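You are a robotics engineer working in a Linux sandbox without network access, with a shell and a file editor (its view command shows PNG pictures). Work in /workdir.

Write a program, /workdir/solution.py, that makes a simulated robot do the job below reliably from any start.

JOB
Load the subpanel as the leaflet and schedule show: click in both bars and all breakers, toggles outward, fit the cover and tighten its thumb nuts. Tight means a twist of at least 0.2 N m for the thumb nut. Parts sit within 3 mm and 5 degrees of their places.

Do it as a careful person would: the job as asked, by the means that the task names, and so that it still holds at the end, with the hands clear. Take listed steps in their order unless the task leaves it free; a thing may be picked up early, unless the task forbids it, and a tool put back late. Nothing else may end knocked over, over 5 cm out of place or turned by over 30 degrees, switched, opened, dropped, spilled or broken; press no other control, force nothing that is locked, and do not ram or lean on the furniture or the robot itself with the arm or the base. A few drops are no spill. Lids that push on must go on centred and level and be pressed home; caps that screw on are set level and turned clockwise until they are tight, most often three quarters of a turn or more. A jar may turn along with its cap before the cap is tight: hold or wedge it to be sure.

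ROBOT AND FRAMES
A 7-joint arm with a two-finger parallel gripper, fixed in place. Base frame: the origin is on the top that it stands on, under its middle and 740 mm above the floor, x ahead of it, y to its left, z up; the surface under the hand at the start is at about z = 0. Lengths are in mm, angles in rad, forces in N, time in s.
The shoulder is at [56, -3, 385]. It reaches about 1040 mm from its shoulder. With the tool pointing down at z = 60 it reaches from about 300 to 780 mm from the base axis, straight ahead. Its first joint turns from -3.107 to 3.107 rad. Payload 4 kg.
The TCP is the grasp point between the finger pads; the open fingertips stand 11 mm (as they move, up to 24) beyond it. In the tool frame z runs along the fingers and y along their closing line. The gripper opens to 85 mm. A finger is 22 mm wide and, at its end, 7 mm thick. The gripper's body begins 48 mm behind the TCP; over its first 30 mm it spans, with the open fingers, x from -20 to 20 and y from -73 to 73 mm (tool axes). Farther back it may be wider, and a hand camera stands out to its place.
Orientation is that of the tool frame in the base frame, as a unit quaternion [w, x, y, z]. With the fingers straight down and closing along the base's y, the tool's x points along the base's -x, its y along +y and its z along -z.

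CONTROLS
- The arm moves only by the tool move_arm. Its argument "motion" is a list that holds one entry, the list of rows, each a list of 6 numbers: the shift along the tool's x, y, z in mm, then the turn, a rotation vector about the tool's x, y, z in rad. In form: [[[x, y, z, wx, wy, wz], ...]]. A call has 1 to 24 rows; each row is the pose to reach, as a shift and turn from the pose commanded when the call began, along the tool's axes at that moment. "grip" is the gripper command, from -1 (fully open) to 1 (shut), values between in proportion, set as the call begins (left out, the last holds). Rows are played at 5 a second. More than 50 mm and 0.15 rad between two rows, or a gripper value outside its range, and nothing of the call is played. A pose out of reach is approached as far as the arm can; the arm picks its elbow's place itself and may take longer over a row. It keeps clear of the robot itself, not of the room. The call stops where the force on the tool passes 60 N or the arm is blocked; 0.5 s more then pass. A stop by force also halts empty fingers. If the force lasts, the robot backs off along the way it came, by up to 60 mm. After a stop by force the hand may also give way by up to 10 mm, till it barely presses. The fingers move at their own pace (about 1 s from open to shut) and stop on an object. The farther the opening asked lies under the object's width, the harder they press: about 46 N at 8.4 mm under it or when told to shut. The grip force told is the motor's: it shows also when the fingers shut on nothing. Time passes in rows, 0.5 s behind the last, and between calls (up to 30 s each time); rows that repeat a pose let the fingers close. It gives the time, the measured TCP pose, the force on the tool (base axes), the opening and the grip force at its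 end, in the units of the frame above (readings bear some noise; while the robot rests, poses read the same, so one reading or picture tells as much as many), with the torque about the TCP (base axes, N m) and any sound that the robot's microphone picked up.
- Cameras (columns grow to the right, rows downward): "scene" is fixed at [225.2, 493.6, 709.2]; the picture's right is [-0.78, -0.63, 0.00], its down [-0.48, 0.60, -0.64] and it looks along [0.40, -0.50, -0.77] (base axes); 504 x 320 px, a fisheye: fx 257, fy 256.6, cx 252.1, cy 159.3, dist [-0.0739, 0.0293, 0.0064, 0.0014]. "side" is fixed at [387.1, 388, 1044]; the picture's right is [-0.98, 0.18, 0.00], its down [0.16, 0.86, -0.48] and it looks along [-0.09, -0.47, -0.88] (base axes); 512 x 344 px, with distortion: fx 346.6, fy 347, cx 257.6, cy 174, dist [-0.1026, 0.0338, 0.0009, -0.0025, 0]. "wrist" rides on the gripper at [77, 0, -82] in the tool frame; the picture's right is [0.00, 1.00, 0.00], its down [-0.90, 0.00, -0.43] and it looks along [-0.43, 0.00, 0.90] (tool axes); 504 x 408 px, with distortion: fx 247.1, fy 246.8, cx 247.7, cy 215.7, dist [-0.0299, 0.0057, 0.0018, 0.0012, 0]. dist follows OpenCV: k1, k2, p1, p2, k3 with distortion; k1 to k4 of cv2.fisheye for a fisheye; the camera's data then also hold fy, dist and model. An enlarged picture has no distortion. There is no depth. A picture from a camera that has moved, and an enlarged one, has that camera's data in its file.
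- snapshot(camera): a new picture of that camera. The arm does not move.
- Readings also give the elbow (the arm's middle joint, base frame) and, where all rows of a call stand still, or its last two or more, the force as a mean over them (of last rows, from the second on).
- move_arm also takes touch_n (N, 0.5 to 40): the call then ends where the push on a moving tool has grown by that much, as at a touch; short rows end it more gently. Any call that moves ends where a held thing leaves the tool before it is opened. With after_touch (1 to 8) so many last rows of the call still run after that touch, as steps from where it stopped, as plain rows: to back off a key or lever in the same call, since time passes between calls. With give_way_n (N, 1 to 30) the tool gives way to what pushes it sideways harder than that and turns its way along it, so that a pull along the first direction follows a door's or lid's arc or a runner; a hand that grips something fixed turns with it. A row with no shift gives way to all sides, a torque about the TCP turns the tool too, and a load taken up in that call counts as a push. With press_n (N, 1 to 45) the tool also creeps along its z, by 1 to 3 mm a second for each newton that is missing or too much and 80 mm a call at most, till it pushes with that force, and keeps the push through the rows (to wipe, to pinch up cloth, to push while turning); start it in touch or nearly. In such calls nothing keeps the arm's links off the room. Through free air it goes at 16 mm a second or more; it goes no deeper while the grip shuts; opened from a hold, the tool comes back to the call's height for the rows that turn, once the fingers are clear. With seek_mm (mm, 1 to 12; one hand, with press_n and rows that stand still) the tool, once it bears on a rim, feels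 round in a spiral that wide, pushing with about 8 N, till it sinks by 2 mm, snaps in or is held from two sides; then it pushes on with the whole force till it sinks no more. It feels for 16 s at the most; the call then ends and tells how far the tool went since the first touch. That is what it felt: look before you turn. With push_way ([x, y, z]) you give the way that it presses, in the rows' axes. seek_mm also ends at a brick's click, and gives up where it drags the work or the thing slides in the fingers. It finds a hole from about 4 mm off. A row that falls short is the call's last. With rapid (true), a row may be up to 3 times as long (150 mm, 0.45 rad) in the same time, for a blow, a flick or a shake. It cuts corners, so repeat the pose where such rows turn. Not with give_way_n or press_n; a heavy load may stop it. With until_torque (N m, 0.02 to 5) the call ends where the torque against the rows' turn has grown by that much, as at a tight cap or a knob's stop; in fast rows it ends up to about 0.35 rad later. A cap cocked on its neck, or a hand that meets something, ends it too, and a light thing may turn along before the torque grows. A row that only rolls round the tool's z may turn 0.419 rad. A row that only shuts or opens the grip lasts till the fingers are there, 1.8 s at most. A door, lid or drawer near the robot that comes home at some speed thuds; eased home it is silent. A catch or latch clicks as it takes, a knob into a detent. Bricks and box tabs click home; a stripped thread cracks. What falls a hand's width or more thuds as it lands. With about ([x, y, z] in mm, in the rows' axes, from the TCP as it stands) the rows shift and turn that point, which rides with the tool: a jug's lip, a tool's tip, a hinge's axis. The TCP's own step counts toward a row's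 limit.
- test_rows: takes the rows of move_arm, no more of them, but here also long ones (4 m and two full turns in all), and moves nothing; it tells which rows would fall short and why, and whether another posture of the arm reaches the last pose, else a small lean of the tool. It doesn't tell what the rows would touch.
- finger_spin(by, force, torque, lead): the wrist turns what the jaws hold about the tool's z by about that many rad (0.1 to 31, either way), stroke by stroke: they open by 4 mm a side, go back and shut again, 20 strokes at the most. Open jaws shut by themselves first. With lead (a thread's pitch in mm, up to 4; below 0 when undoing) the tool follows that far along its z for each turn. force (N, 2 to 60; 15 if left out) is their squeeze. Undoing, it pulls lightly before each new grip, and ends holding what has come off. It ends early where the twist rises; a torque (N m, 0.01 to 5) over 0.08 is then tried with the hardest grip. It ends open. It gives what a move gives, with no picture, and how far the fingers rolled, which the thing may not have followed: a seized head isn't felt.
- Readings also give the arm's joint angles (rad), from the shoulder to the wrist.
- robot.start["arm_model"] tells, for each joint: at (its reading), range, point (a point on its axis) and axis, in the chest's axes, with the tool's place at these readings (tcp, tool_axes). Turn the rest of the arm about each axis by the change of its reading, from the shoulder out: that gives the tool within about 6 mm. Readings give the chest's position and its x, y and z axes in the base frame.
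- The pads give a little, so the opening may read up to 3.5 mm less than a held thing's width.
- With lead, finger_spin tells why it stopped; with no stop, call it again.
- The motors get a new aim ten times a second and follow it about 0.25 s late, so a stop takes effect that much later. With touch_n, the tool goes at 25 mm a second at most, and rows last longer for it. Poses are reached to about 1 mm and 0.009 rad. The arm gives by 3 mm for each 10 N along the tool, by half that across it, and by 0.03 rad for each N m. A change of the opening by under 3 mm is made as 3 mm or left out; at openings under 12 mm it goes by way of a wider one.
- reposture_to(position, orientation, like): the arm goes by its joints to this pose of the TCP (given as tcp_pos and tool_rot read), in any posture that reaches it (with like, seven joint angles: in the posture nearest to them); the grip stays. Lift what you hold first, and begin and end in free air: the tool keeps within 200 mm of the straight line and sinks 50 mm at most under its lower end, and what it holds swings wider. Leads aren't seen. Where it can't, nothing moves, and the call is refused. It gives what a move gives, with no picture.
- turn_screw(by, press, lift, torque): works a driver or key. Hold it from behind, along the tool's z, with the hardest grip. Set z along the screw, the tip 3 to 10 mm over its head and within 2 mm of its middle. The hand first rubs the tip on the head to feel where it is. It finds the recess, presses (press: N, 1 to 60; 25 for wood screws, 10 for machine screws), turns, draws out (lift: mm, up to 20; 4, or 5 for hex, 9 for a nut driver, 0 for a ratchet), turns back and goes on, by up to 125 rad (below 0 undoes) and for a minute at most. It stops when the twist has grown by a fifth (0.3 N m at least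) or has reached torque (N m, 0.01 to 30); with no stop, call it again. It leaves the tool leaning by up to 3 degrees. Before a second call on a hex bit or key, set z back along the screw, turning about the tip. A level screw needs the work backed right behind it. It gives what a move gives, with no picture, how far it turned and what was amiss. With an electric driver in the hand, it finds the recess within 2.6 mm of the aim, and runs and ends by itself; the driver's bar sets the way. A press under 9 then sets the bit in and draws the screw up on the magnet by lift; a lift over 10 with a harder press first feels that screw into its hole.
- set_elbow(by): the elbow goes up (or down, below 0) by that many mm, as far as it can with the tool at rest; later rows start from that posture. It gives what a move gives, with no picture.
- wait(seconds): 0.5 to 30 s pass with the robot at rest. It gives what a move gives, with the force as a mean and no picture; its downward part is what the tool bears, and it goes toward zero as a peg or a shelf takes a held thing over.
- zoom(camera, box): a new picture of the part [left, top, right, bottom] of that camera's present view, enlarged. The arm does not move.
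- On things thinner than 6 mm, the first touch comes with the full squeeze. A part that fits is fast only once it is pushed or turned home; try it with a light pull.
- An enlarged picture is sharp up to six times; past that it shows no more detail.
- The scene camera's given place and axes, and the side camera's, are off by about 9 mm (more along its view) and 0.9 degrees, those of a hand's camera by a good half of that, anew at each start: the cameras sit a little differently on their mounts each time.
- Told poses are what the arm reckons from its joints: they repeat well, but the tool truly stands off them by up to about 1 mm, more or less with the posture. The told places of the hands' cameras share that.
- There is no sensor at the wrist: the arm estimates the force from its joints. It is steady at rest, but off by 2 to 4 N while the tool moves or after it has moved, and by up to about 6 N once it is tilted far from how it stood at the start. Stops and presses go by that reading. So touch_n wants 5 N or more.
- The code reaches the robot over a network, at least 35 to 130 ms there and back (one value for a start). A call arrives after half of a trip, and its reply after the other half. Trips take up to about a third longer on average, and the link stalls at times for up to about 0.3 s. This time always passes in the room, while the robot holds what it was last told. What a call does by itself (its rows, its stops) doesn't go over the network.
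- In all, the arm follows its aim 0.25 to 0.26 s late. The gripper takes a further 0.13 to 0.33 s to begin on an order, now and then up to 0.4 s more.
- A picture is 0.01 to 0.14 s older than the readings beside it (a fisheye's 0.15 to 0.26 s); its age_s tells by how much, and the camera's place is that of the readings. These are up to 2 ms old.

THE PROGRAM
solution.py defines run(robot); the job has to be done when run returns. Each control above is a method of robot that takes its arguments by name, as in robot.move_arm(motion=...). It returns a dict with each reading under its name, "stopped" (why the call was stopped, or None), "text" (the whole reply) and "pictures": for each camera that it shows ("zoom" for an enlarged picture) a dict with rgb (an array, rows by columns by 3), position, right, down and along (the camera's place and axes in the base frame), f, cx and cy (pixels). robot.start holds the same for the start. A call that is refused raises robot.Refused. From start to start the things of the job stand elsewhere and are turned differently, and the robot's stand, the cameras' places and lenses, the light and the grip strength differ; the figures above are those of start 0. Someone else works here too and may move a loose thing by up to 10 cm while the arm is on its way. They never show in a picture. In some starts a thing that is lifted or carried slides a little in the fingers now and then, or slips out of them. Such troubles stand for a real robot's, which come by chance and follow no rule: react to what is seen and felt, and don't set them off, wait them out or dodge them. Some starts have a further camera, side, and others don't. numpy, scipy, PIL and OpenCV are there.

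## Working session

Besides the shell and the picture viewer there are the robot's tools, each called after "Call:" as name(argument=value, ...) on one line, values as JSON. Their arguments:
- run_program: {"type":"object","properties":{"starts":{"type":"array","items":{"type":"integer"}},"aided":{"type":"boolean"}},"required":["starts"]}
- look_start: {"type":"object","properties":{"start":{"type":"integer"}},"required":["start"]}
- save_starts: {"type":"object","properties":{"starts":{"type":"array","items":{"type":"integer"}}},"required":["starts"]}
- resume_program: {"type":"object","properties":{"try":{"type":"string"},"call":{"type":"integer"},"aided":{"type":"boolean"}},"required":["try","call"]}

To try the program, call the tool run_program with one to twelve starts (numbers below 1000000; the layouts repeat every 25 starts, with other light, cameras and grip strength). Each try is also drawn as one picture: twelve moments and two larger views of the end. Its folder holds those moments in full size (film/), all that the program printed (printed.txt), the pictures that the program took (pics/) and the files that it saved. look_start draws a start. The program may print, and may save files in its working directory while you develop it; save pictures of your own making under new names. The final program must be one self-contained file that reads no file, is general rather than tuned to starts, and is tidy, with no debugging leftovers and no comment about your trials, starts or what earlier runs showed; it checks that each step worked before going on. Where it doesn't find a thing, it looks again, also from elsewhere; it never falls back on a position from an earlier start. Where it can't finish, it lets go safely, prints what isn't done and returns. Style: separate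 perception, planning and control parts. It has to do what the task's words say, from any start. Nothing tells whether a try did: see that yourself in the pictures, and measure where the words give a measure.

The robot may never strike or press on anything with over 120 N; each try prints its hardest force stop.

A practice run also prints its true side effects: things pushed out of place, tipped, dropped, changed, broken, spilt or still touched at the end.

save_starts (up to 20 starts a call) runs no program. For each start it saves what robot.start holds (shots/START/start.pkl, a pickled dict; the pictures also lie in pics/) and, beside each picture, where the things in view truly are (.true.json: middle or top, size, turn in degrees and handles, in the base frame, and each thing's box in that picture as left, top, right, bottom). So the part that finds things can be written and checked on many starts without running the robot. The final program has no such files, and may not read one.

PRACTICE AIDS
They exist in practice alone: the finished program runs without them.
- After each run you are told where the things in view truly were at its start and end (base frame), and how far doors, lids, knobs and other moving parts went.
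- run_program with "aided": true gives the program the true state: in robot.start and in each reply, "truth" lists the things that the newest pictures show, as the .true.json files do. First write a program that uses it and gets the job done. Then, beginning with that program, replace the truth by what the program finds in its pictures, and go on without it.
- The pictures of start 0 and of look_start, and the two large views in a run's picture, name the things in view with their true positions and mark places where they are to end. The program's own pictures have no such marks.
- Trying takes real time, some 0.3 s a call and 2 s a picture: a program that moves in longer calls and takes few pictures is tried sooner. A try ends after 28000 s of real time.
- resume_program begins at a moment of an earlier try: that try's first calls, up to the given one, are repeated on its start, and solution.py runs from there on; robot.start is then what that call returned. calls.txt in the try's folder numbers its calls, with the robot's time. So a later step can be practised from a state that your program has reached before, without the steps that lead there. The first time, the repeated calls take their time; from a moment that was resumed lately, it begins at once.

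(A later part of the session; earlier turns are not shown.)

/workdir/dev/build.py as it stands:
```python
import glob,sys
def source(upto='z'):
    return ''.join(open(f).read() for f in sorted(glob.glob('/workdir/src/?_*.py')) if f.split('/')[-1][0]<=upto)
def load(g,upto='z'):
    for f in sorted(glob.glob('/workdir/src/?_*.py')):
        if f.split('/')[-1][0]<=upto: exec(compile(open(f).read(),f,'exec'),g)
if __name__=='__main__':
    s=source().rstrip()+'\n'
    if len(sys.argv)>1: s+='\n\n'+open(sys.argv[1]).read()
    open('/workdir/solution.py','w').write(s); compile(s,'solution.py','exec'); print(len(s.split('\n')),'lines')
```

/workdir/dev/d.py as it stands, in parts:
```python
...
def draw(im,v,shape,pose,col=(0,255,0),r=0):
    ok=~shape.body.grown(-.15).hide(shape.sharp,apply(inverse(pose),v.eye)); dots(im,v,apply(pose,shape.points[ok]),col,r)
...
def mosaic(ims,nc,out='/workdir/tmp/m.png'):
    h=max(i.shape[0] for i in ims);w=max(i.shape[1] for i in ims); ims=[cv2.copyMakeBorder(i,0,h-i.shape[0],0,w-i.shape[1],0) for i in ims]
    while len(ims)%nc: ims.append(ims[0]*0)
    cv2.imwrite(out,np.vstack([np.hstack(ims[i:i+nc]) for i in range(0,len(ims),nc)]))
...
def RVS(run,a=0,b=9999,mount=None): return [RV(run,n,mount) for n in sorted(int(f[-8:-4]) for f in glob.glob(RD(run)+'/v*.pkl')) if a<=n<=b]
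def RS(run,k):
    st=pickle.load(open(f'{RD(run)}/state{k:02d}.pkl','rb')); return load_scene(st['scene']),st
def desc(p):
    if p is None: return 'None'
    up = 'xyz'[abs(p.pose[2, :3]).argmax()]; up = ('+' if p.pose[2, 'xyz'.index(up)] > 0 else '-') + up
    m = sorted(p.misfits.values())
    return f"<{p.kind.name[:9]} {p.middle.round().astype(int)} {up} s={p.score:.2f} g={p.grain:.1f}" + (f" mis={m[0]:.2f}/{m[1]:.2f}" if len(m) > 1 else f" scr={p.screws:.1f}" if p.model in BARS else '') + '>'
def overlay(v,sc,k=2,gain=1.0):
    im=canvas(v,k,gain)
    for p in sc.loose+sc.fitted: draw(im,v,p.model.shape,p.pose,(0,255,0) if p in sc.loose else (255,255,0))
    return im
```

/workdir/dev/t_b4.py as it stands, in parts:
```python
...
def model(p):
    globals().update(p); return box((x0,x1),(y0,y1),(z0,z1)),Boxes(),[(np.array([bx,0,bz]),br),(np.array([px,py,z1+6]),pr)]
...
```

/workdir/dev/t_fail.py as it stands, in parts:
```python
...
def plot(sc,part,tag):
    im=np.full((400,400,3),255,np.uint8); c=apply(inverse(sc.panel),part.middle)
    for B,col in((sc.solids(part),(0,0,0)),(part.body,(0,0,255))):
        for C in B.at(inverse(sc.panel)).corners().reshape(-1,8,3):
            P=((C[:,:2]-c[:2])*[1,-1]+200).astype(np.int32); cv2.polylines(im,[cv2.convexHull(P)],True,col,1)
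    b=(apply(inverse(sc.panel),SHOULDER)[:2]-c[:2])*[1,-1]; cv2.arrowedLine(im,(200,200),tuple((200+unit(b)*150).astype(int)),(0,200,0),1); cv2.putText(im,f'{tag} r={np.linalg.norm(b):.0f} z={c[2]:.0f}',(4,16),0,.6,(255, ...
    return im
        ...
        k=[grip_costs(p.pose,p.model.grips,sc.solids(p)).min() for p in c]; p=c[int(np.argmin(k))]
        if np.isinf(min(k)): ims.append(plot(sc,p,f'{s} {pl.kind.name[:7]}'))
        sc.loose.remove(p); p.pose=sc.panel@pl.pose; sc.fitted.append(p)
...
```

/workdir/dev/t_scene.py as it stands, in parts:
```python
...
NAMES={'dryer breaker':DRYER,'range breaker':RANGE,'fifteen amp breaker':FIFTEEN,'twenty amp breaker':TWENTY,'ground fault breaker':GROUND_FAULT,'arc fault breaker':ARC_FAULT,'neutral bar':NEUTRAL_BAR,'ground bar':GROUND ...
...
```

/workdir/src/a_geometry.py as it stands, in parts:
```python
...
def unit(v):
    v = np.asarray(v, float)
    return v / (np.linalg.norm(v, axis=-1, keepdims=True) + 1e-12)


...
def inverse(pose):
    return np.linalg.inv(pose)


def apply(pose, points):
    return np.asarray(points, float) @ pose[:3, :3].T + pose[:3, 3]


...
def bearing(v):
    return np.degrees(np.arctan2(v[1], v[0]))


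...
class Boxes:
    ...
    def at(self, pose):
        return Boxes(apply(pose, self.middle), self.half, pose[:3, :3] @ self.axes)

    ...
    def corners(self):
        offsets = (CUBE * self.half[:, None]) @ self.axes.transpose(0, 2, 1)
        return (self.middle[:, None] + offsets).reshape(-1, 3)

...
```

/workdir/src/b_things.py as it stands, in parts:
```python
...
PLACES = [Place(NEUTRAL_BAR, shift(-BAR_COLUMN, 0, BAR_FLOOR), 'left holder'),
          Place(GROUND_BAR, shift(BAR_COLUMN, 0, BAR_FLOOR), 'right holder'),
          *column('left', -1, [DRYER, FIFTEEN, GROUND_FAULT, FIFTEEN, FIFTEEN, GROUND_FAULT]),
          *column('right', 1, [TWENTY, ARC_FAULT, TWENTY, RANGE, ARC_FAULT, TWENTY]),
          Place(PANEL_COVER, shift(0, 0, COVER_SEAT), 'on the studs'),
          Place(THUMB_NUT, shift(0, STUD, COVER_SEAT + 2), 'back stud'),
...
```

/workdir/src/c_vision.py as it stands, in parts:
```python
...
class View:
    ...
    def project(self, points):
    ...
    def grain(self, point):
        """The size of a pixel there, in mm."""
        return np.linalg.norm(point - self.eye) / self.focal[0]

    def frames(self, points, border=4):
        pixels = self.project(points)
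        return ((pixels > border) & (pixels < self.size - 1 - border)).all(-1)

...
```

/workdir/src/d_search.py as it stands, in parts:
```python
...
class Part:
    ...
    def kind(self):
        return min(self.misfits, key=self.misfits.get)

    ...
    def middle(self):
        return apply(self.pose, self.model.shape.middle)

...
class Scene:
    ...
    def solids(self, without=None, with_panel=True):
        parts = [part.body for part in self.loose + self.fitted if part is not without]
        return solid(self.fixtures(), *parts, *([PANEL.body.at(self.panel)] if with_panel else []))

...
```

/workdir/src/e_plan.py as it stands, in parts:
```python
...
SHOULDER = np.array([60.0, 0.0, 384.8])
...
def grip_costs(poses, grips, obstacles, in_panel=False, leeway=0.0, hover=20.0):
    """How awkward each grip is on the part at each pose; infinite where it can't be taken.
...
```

Call:
run_program(starts=[4,10,11,14,21,24], aided=true)

```text
start 4: the program ran to its end; ended at 141 s after 65 calls; force stops 0; side effects: none; picture: runs/030_start4/film.png
truly, at the start (base frame, mm): subpanel middle [310.0, 250.0, 42.0], turned -90.0 degrees; panel cover middle [291.0, -103.0, 9.0], turned -89.0 degrees; neutral bar middle [496.0, -66.0, 7.0], turned 47.0 degrees; ground bar middle [526.0, -211.0, 7.0], turned 130.0 degrees; dryer breaker middle [209.0, 709.0, 25.0], turned -150.0 degrees; fifteen amp breaker middle [188.0, 618.0, 12.0], turned -156.0 degrees; ground fault breaker middle [270.0, 461.0, 12.0], turned 95.0 degrees; fifteen amp breaker middle [393.0, 721.0, 12.0], turned -60.0 degrees; fifteen amp breaker middle [316.0, 578.0, 12.0], turned -119.0 degrees; ground fault breaker middle [482.0, 242.0, 12.0], turned -68.0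 degrees; twenty amp breaker middle [161.0, 501.0, 12.0], turned 146.0 degrees; arc fault breaker middle [472.0, 442.0, 12.0], turned -153.0 degrees; twenty amp breaker middle [490.0, 669.0, 12.0], turned -41.0 degrees; range breaker middle [494.0, 778.0, 25.0], turned -165.0 degrees; arc fault breaker middle [79.0, 377.0, 12.0], turned 54.0 degrees; twenty amp breaker middle [430.0, 551.0, 12.0], turned 14.0 degrees
truly, at the end (base frame, mm): subpanel middle [310.0, 250.0, 42.0], turned -90.0 degrees; panel cover middle [291.0, -103.0, 9.0], turned -89.0 degrees; neutral bar middle [496.0, -66.0, 7.0], turned 47.0 degrees; ground bar middle [526.0, -211.0, 7.0], turned 130.0 degrees; dryer breaker middle [209.0, 709.0, 25.0], turned -150.0 degrees; fifteen amp breaker middle [188.0, 618.0, 12.0], turned -156.0 degrees; ground fault breaker middle [270.0, 461.0, 12.0], turned 95.0 degrees; fifteen amp breaker middle [393.0, 721.0, 12.0], turned -60.0 degrees; fifteen amp breaker middle [316.0, 578.0, 12.0], turned -119.0 degrees; ground fault breaker middle [482.0, 242.0, 12.0], turned -68.0 degrees; twenty amp breaker middle [161.0, 501.0, 12.0], turned 146.0 degrees; arc fault breaker middle [472.0, 442.0, 12.0], turned -153.0 degrees; twenty amp breaker middle [490.0, 669.0, 12.0], turned -41.0 degrees; range breaker middle [494.0, 778.0, 25.0], turned -165.0 degrees; arc fault breaker middle [79.0, 377.0, 12.0], turned 54.0 degrees; twenty amp breaker middle [430.0, 551.0, 12.0], turned 14.0 degrees
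Stopped: dev stop. Not done: n
step 0 t=141 real=133

start 10: the program ran to its end; ended at 152 s after 79 calls; force stops 0; side effects: none; picture: runs/030_start10/film.png
truly, at the start (base frame, mm): subpanel middle [310.0, 150.0, 42.0], turned -90.0 degrees; panel cover middle [259.0, -209.0, 9.0], turned -97.0 degrees; neutral bar middle [490.0, 1.0, 9.0], turned 9.0 degrees; ground bar middle [538.0, -364.0, 7.0], turned -6.0 degrees; dryer breaker middle [405.0, 354.0, 25.0], turned 81.0 degrees; fifteen amp breaker middle [232.0, 596.0, 12.0], turned -89.0 degrees; ground fault breaker middle [92.0, 263.0, 12.0], turned -74.0 degrees; fifteen amp breaker middle [128.0, 635.0, 12.0], turned 126.0 degrees; fifteen amp breaker middle [92.0, 461.0, 12.0], turned 86.0 degrees; ground fault breaker middle [477.0, 232.0, 12.0], turned -133.0 degrees; twenty amp breaker middle [316.0, 636.0, 12.0], turned -53.0 degrees; arc fault breaker middle [140.0, 357.0, 12.0], turned -166.0 degrees; twenty amp breaker middle [302.0, 490.0, 12.0], turned -87.0 degrees; range breaker middle [486.0, 660.0, 25.0], turned -174.0 degrees; arc fault breaker middle [201.0, 482.0, 12.0], turned 78.0 degrees; twenty amp breaker middle [290.0, 349.0, 12.0], turned -54.0 degrees
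truly, at the end (base frame, mm): subpanel middle [310.0, 150.0, 42.0], turned -90.0 degrees; panel cover middle [259.0, -209.0, 9.0], turned -97.0 degrees; neutral bar middle [490.0, 1.0, 9.0], turned 9.0 degrees; ground bar middle [538.0, -364.0, 7.0], turned -6.0 degrees; dryer breaker middle [405.0, 354.0, 25.0], turned 81.0 degrees; fifteen amp breaker middle [232.0, 596.0, 12.0], turned -89.0 degrees; ground fault breaker middle [92.0, 263.0, 12.0], turned -74.0 degrees; fifteen amp breaker middle [128.0, 635.0, 12.0], turned 126.0 degrees; fifteen amp breaker middle [92.0, 461.0, 12.0], turned 86.0 degrees; ground fault breaker middle [477.0, 232.0, 12.0], turned -133.0 degrees; twenty amp breaker middle [316.0, 636.0, 12.0], turned -53.0 degrees; arc fault breaker middle [140.0, 357.0, 12.0], turned -166.0 degrees; twenty amp breaker middle [302.0, 490.0, 12.0], turned -87.0 degrees; range breaker middle [486.0, 660.0, 25.0], turned -174.0 degrees; arc fault breaker middle [201.0, 482.0, 12.0], turned 78.0 degrees; twenty amp breaker middle [290.0, 349.0, 12.0], turned -54.0 degrees
Stopped: dev stop. Not done: n
step 0 t=152 real=149

start 11: the program ran to its end; ended at 153 s after 69 calls; force stops 0; side effects: none; picture: runs/030_start11/film.png
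truly, at the start (base frame, mm): subpanel middle [276.0, -207.0, 42.0], turned -135.0 degrees; panel cover middle [-36.0, -392.0, 9.0], turned -147.0 degrees; neutral bar middle [175.0, -499.0, 7.0], turned 124.0 degrees; ground bar middle [260.0, -666.0, 7.0], turned -18.0 degrees; dryer breaker middle [557.0, -29.0, 34.0], turned -132.0 degrees; fifteen amp breaker middle [672.0, -26.0, 12.0], turned 47.0 degrees; ground fault breaker middle [498.0, 13.0, 12.0], turned 48.0 degrees; fifteen amp breaker middle [493.0, -124.0, 12.0], turned 137.0 degrees; fifteen amp breaker middle [524.0, 162.0, 12.0], turned 3.0 degrees; ground fault breaker middle [183.0, 114.0, 12.0], turned -1.0 degrees; twenty amp breaker middle [373.0, 338.0, 12.0], turned 6.0 degrees; arc fault breaker middle [299.0, 110.0, 34.0], turned -140.0 degrees; twenty amp breaker middle [449.0, 241.0, 12.0], turned 160.0 degrees; range breaker middle [637.0, 103.0, 25.0], turned 33.0 degrees; arc fault breaker middle [353.0, 202.0, 12.0], turned 120.0 degrees; twenty amp breaker middle [366.0, -10.0, 12.0], turned 141.0 degrees
truly, at the end (base frame, mm): subpanel middle [276.0, -207.0, 42.0], turned -135.0 degrees; panel cover middle [-36.0, -392.0, 9.0], turned -147.0 degrees; neutral bar middle [175.0, -499.0, 7.0], turned 124.0 degrees; ground bar middle [260.0, -666.0, 7.0], turned -18.0 degrees; dryer breaker middle [557.0, -29.0, 34.0], turned -132.0 degrees; fifteen amp breaker middle [672.0, -26.0, 12.0], turned 47.0 degrees; ground fault breaker middle [498.0, 13.0, 12.0], turned 48.0 degrees; fifteen amp breaker middle [493.0, -124.0, 12.0], turned 137.0 degrees; fifteen amp breaker middle [524.0, 162.0, 12.0], turned 3.0 degrees; ground fault breaker middle [183.0, 114.0, 12.0],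 turned -1.0 degrees; twenty amp breaker middle [373.0, 338.0, 12.0], turned 6.0 degrees; arc fault breaker middle [299.0, 110.0, 34.0], turned -140.0 degrees; twenty amp breaker middle [449.0, 241.0, 12.0], turned 160.0 degrees; range breaker middle [637.0, 103.0, 25.0], turned 33.0 degrees; arc fault breaker middle [353.0, 202.0, 12.0], turned 120.0 degrees; twenty amp breaker middle [366.0, -10.0, 12.0], turned 141.0 degrees
Stopped: dev stop. Not done: n
step 0 t=153 real=154

start 14: the program ran to its end; ended at 114 s after 59 calls; force stops 0; side effects: none; picture: runs/030_start14/film.png
truly, at the start (base frame, mm): subpanel middle [286.0, 243.0, 42.0], turned -92.0 degrees; panel cover middle [302.0, -109.0, 9.0], turned -96.0 degrees; neutral bar middle [496.0, 74.0, 7.0], turned 178.0 degrees; ground bar middle [631.0, -155.0, 7.0], turned -56.0 degrees; dryer breaker middle [326.0, 768.0, 25.0], turned -83.0 degrees; fifteen amp breaker middle [271.0, 660.0, 12.0], turned -173.0 degrees; ground fault breaker middle [147.0, 479.0, 12.0], turned 24.0 degrees; fifteen amp breaker middle [336.0, 579.0, 34.0], turned -92.0 degrees; fifteen amp breaker middle [235.0, 568.0, 12.0], turned -41.0 degrees; ground fault breaker middle [504.0, 555.0, 12.0], turned 134.0 degrees; twenty amp breaker middle [127.0, 722.0, 12.0], turned -128.0 degrees; arc fault breaker middle [432.0, 696.0, 12.0], turned -18.0 degrees; twenty amp breaker middle [36.0, 415.0, 12.0], turned -88.0 degrees; range breaker middle [101.0, 582.0, 25.0], turned -173.0 degrees; arc fault breaker middle [400.0, 515.0, 12.0], turned -136.0 degrees; twenty amp breaker middle [319.0, 448.0, 34.0], turned -69.0 degrees
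truly, at the end (base frame, mm): subpanel middle [286.0, 243.0, 42.0], turned -92.0 degrees; panel cover middle [302.0, -109.0, 9.0], turned -96.0 degrees; neutral bar middle [496.0, 74.0, 7.0], turned 178.0 degrees; ground bar middle [631.0, -155.0, 7.0], turned -56.0 degrees; dryer breaker middle [326.0, 768.0, 25.0], turned -83.0 degrees; fifteen amp breaker middle [271.0, 660.0, 12.0], turned -173.0 degrees; ground fault breaker middle [147.0, 479.0, 12.0], turned 24.0 degrees; fifteen amp breaker middle [336.0, 579.0, 34.0], turned -92.0 degrees; fifteen amp breaker middle [235.0, 568.0, 12.0], turned -41.0 degrees; ground fault breaker middle [504.0, 555.0, 12.0], turned 134.0 degrees; twenty amp breaker middle [127.0, 722.0, 12.0], turned -128.0 degrees; arc fault breaker middle [432.0, 696.0, 12.0], turned -18.0 degrees; twenty amp breaker middle [36.0, 415.0, 12.0], turned -88.0 degrees; range breaker middle [101.0, 582.0, 25.0], turned -173.0 degrees; arc fault breaker middle [400.0, 515.0, 12.0], turned -136.0 degrees; twenty amp breaker middle [319.0, 448.0, 34.0], turned -69.0 degrees
Stopped: dev stop. Not done: n
step 0 t=114 real=122

start 21: the program ran to its end; ended at 230 s after 117 calls; force stops 0; side effects: none; picture: runs/030_start21/film.png
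truly, at the start (base frame, mm): subpanel middle [310.0, 150.0, 42.0], turned -90.0 degrees; panel cover middle [236.0, -241.0, 9.0], turned 88.0 degrees; neutral bar middle [288.0, -52.0, 7.0], turned -80.0 degrees; ground bar middle [486.0, -209.0, 7.0], turned -15.0 degrees; dryer breaker middle [464.0, 510.0, 25.0], turned -15.0 degrees; fifteen amp breaker middle [74.0, 343.0, 12.0], turned -28.0 degrees; ground fault breaker middle [204.0, 364.0, 34.0], turned -97.0 degrees; fifteen amp breaker middle [231.0, 579.0, 12.0], turned 53.0 degrees; fifteen amp breaker middle [327.0, 592.0, 12.0], turned 32.0 degrees; ground fault breaker middle [477.0, 142.0, 12.0], turned -101.0 degrees; twenty amp breaker middle [110.0, 576.0, 12.0], turned 50.0 degrees; arc fault breaker middle [397.0, 428.0, 12.0], turned 37.0 degrees; twenty amp breaker middle [302.0, 467.0, 12.0], turned -71.0 degrees; range breaker middle [461.0, 648.0, 25.0], turned 171.0 degrees; arc fault breaker middle [270.0, 357.0, 34.0], turned -115.0 degrees; twenty amp breaker middle [403.0, 348.0, 12.0], turned -156.0 degrees
truly, at the end (base frame, mm): subpanel middle [310.0, 150.0, 42.0], turned -90.0 degrees; panel cover middle [236.0, -241.0, 9.0], turned 88.0 degrees; neutral bar middle [288.0, -52.0, 7.0], turned -80.0 degrees; ground bar middle [486.0, -209.0, 7.0], turned -15.0 degrees; dryer breaker middle [464.0, 510.0, 25.0], turned -15.0 degrees; fifteen amp breaker middle [74.0, 343.0, 12.0], turned -28.0 degrees; ground fault breaker middle [204.0, 364.0, 34.0], turned -97.0 degrees; fifteen amp breaker middle [231.0, 579.0, 12.0], turned 53.0 degrees; fifteen amp breaker middle [327.0, 592.0, 12.0], turned 32.0 degrees; ground fault breaker middle [477.0, 142.0, 12.0], turned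 -101.0 degrees; twenty amp breaker middle [110.0, 576.0, 12.0], turned 50.0 degrees; arc fault breaker middle [397.0, 428.0, 12.0], turned 37.0 degrees; twenty amp breaker middle [302.0, 467.0, 12.0], turned -71.0 degrees; range breaker middle [461.0, 648.0, 25.0], turned 171.0 degrees; arc fault breaker middle [270.0, 357.0, 34.0], turned -115.0 degrees; twenty amp breaker middle [403.0, 348.0, 12.0], turned -156.0 degrees
Stopped: dev stop. Not done: n
step 0 t=230 real=220

start 24: the program ran to its end; ended at 178 s after 85 calls; force stops 0; side effects: none; picture: runs/030_start24/film.png
truly, at the start (base frame, mm): subpanel middle [275.0, 141.0, 42.0], turned -87.0 degrees; panel cover middle [234.0, -202.0, 9.0], turned -91.0 degrees; neutral bar middle [487.0, -148.0, 9.0], turned 8.0 degrees; ground bar middle [539.0, -273.0, 7.0], turned -120.0 degrees; dryer breaker middle [382.0, 390.0, 25.0], turned 96.0 degrees; fifteen amp breaker middle [289.0, 386.0, 12.0], turned -123.0 degrees; ground fault breaker middle [186.0, 383.0, 12.0], turned -141.0 degrees; fifteen amp breaker middle [307.0, 664.0, 12.0], turned 27.0 degrees; fifteen amp breaker middle [136.0, 648.0, 12.0], turned -176.0 degrees; ground fault breaker middle [510.0, 581.0, 12.0], turned -105.0 degrees; twenty amp breaker middle [267.0, 541.0, 12.0], turned -26.0 degrees; arc fault breaker middle [382.0, 505.0, 12.0], turned 111.0 degrees; twenty amp breaker middle [128.0, 574.0, 12.0], turned 12.0 degrees; range breaker middle [480.0, 367.0, 25.0], turned 6.0 degrees; arc fault breaker middle [60.0, 442.0, 12.0], turned -146.0 degrees; twenty amp breaker middle [481.0, 226.0, 12.0], turned 67.0 degrees
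truly, at the end (base frame, mm): subpanel middle [275.0, 141.0, 42.0], turned -87.0 degrees; panel cover middle [234.0, -202.0, 9.0], turned -91.0 degrees; neutral bar middle [487.0, -148.0, 9.0], turned 8.0 degrees; ground bar middle [539.0, -273.0, 7.0], turned -120.0 degrees; dryer breaker middle [382.0, 390.0, 25.0], turned 96.0 degrees; fifteen amp breaker middle [289.0, 386.0, 12.0], turned -123.0 degrees; ground fault breaker middle [186.0, 383.0, 12.0], turned -141.0 degrees; fifteen amp breaker middle [307.0, 664.0, 12.0], turned 27.0 degrees; fifteen amp breaker middle [136.0, 648.0, 12.0], turned -176.0 degrees; ground fault breaker middle [510.0, 581.0, 12.0], turned -105.0 degrees; twenty amp breaker middle [267.0, 541.0, 12.0], turned -26.0 degrees; arc fault breaker middle [382.0, 505.0, 12.0], turned 111.0 degrees; twenty amp breaker middle [128.0, 574.0, 12.0], turned 12.0 degrees; range breaker middle [480.0, 367.0, 25.0], turned 6.0 degrees; arc fault breaker middle [60.0, 442.0, 12.0], turned -146.0 degrees; twenty amp breaker middle [481.0, 226.0, 12.0], turned 67.0 degrees
Stopped: dev stop. Not done: n
step 0 t=178 real=179
```

```bash
cd /workdir; cat > dev/t_sv.py <<'E'
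from d import *
from t_scene import NAMES
def check(run,s,k=0):
    sc,st=RS(run,k); out=[]; used=set()
    for t in truth_things(s%25):
        if t['name'] not in NAMES: continue
        c=[p for p in sc.loose if np.linalg.norm(p.middle[:2]-t['centre'][:2])<12]
        if not c: out.append(f"MISS {t['name']} {np.round(t['centre'])}"); continue
        used|={id(p) for p in c}
        if c[0].kind is not NAMES[t['name']]: out.append(f"KIND {t['name']} as {desc(c[0])}")
    out+=[desc(p) for p in sc.loose if id(p) not in used]
    print(s,[ (apply(inverse(sc.panel),T[:3,3])[:2].round(), round(bearing((inverse(sc.panel)@T)[:3,0]))) for T in sc.boards.values()],*out)
if __name__=='__main__':
    for d in sorted(glob.glob(f'runs/{sys.argv[1]}_*')):
        try: check(d[5:],int(d.split('start')[1]))
        except FileNotFoundError: print(d,'no state')
E
sed -i 's#def RD(run): return glob.glob(f./workdir/runs/{run}\*.)\[0\]#def RD(run): return sorted(glob.glob(f"/workdir/runs/{run}*"),key=len)[0]#' dev/d.py; grep -n "def RD" dev/d.py; python dev/t_sv.py 030
cat > dev/t_fail2.py <<'E'
from d import *
def plot(sc,part,tag):
    im=np.full((400,400,3),255,np.uint8); c=apply(inverse(sc.panel),part.middle)
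    for B,col in ((sc.solids(part),(0,0,0)),(part.body,(0,0,255))):
        for C in B.at(inverse(sc.panel)).corners().reshape(-1,8,3):
            P=((C[:,:2]-c[:2])*[1,-1]+200).astype(np.int32); cv2.polylines(im,[cv2.convexHull(P)],True,col,1)
    b=(apply(inverse(sc.panel),SHOULDER)[:2]-c[:2])*[1,-1]; cv2.arrowedLine(im,(200,200),tuple((200+unit(b)*150).astype(int)),(0,200,0),1); cv2.putText(im,f'{tag} r={np.linalg.norm(b):.0f} z={c[2]:.0f}',(4,16),0,.6,(255,0,0),2); im[-1]=0; im[:,-1]=0
    return im
ims=[]; cases=[]
for d in sorted(glob.glob('runs/030_*')):
    sc,_=RS(d[5:],0); s=d.split('start')[1]
    for pl in PLACES:
        c=[p for p in sc.loose if p.kind is pl.kind]
        if not c: print(s,'none',pl.kind.name); continue
        k=[grip_costs(p.pose,p.model.grips,sc.solids(p)).min() for p in c]; p=c[int(np.argmin(k))]
        if np.isinf(min(k)): ims.append(plot(sc,p,f'{s} {pl.kind.name[:7]}')); print(s,PLACES.index(pl),desc(p))
        sc.loose.remove(p); p.pose=sc.panel@pl.pose; sc.fitted.append(p)
print(len(ims)); mosaic(ims,4)
E
python dev/t_fail2.py
```

```text
35:def RD(run): return sorted(glob.glob(f"/workdir/runs/{run}*"),key=len)[0]
10 [(array([ -4., 220.]), 1), (array([-377.,  255.]), -8)] KIND arc fault breaker as <ground fa [141 356  12] -y s=0.40 g=1.3 mis=0.21/0.37> MISS range breaker [486. 660.  25.] <thumb nut [ 559 -162    7] +z s=0.42 g=1.5> <thumb nut [ 551 -110    7] +z s=0.38 g=1.6>
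11 [(array([ 17., 189.]), 1), (array([-367.,  223.]), -5)] MISS twenty amp breaker [449. 241.  12.] <thumb nut [  19 -626    7] +z s=0.43 g=1.6> <thumb nut [ 128 -641    7] +z s=0.38 g=1.5>
14 [(array([-19., 243.]), 2), (array([-378.,  272.]), -3)] <thumb nut [603 -52   7] +z s=0.70 g=1.5> <thumb nut [544 -41   7] +z s=0.57 g=1.5>
21 [(array([  3., 221.]), 0), (array([-374.,  250.]), 6)] KIND ground fault breaker as <20 A brea [206 361  34] +z s=0.36 g=1.3 mis=0.64/0.76> MISS twenty amp breaker [110. 576.  12.] <neutral b [736 207   9] +z s=0.54 g=2.3 scr=0.0> <thumb nut [ 549 -209    7] +z s=0.52 g=1.5> <thumb nut [490  46   7] +z s=0.38 g=1.4>
24 [(array([  2., 253.]), -3)] <thumb nut [ 671 -104    7] +z s=0.77 g=1.4> <thumb nut [ 608 -202    7] +z s=0.64 g=1.4>
4 [(array([ -2., 217.]), 0), (array([-368.,  256.]), 0)] MISS fifteen amp breaker [393. 721.  12.] MISS range breaker [494. 778.  25.] <thumb nut [633  -3   7] +z s=0.68 g=1.5> <thumb nut [ 669 -146    7] +z s=0.65 g=1.5>
10 none range breaker
10 none arc fault breaker
11 none 20 A breaker
21 0 <neutral b [288 -52   7] -x s=0.56 g=1.4 scr=0.0>
21 none ground fault breaker
4 none 15 A breaker
4 7 <ground fa [480 241  12] -y s=0.52 g=1.4 mis=0.15/0.58>
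4 none range breaker
2
```

View /workdir/tmp/m.png

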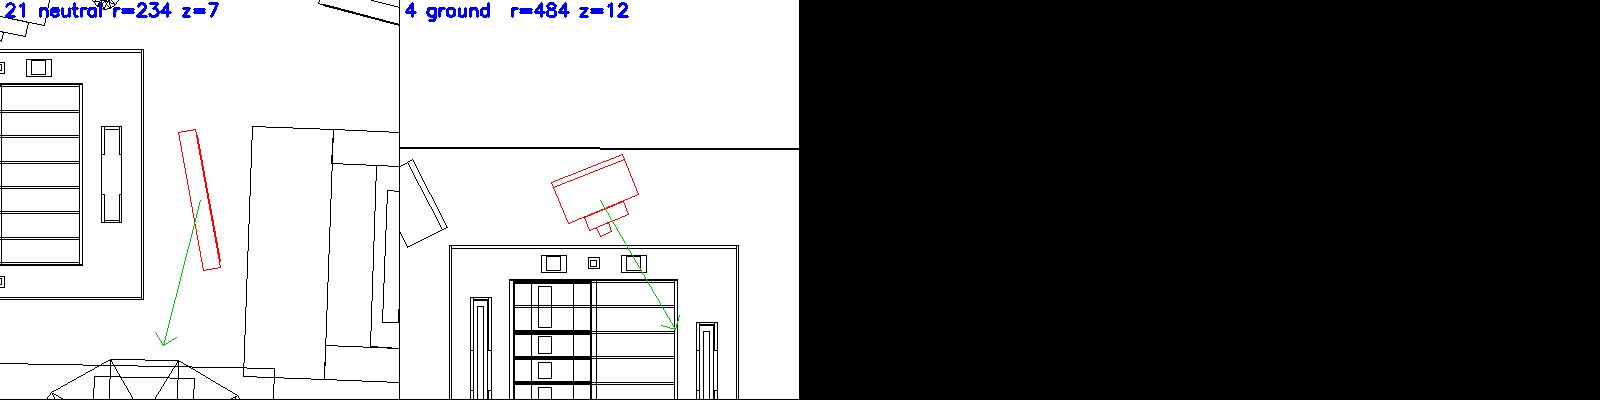

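```bash
cd /workdir; cat > dev/v_miss.py <<'E'
from d import *
# usage: run:x,y,z ...
ims=[]
for a in sys.argv[1:]:
    run,p=a.split(':'); P=np.array(list(map(float,p.split(','))))
    sc,st=RS(run,0); vs=[v for v in RVS(run,0,st['calls'],st['mount']) if v.frames(P[None])[0]]
    vs.sort(key=lambda v:v.grain(P)/max(unit(v.eye-P)[2],.1)**2)
    print(run,len(vs),[(v.n,round(v.grain(P),1),round(unit(v.eye-P)[2],2)) for v in vs[:5]])
    for v in vs[:3]:
        im=overlay(v,sc,1)
        for sh,T in sc.boards.items(): draw(im,v,sh,T,(255,0,255))
        cv2.circle(im,tuple(v.project(P).astype(int)),30,(0,0,255),1); cv2.putText(im,f'{run} {v.n}',(4,16),0,.5,(255,255,255),1); ims.append(im)
    while len(ims)%3: ims.append(ims[0]*0)
mosaic(ims,3)
E
python dev/v_miss.py 030_start10:486,660,25 030_start4:494,778,25 030_start11:449,241,12
```

```text
030_start10 8 [(47, np.float64(1.3), np.float64(0.99)), (74, np.float64(1.4), np.float64(0.88)), (49, np.float64(1.7), np.float64(0.72)), (72, np.float64(1.8), np.float64(0.71)), (69, np.float64(1.6), np.float64(0.63))]
030_start4 2 [(51, np.float64(1.4), np.float64(0.94)), (49, np.float64(1.9), np.float64(0.68))]
030_start11 13 [(52, np.float64(1.5), np.float64(0.92)), (11, np.float64(2.0), np.float64(0.98)), (33, np.float64(1.6), np.float64(0.81)), (35, np.float64(1.7), np.float64(0.79)), (13, np.float64(2.2), np.float64(0.88))]
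```

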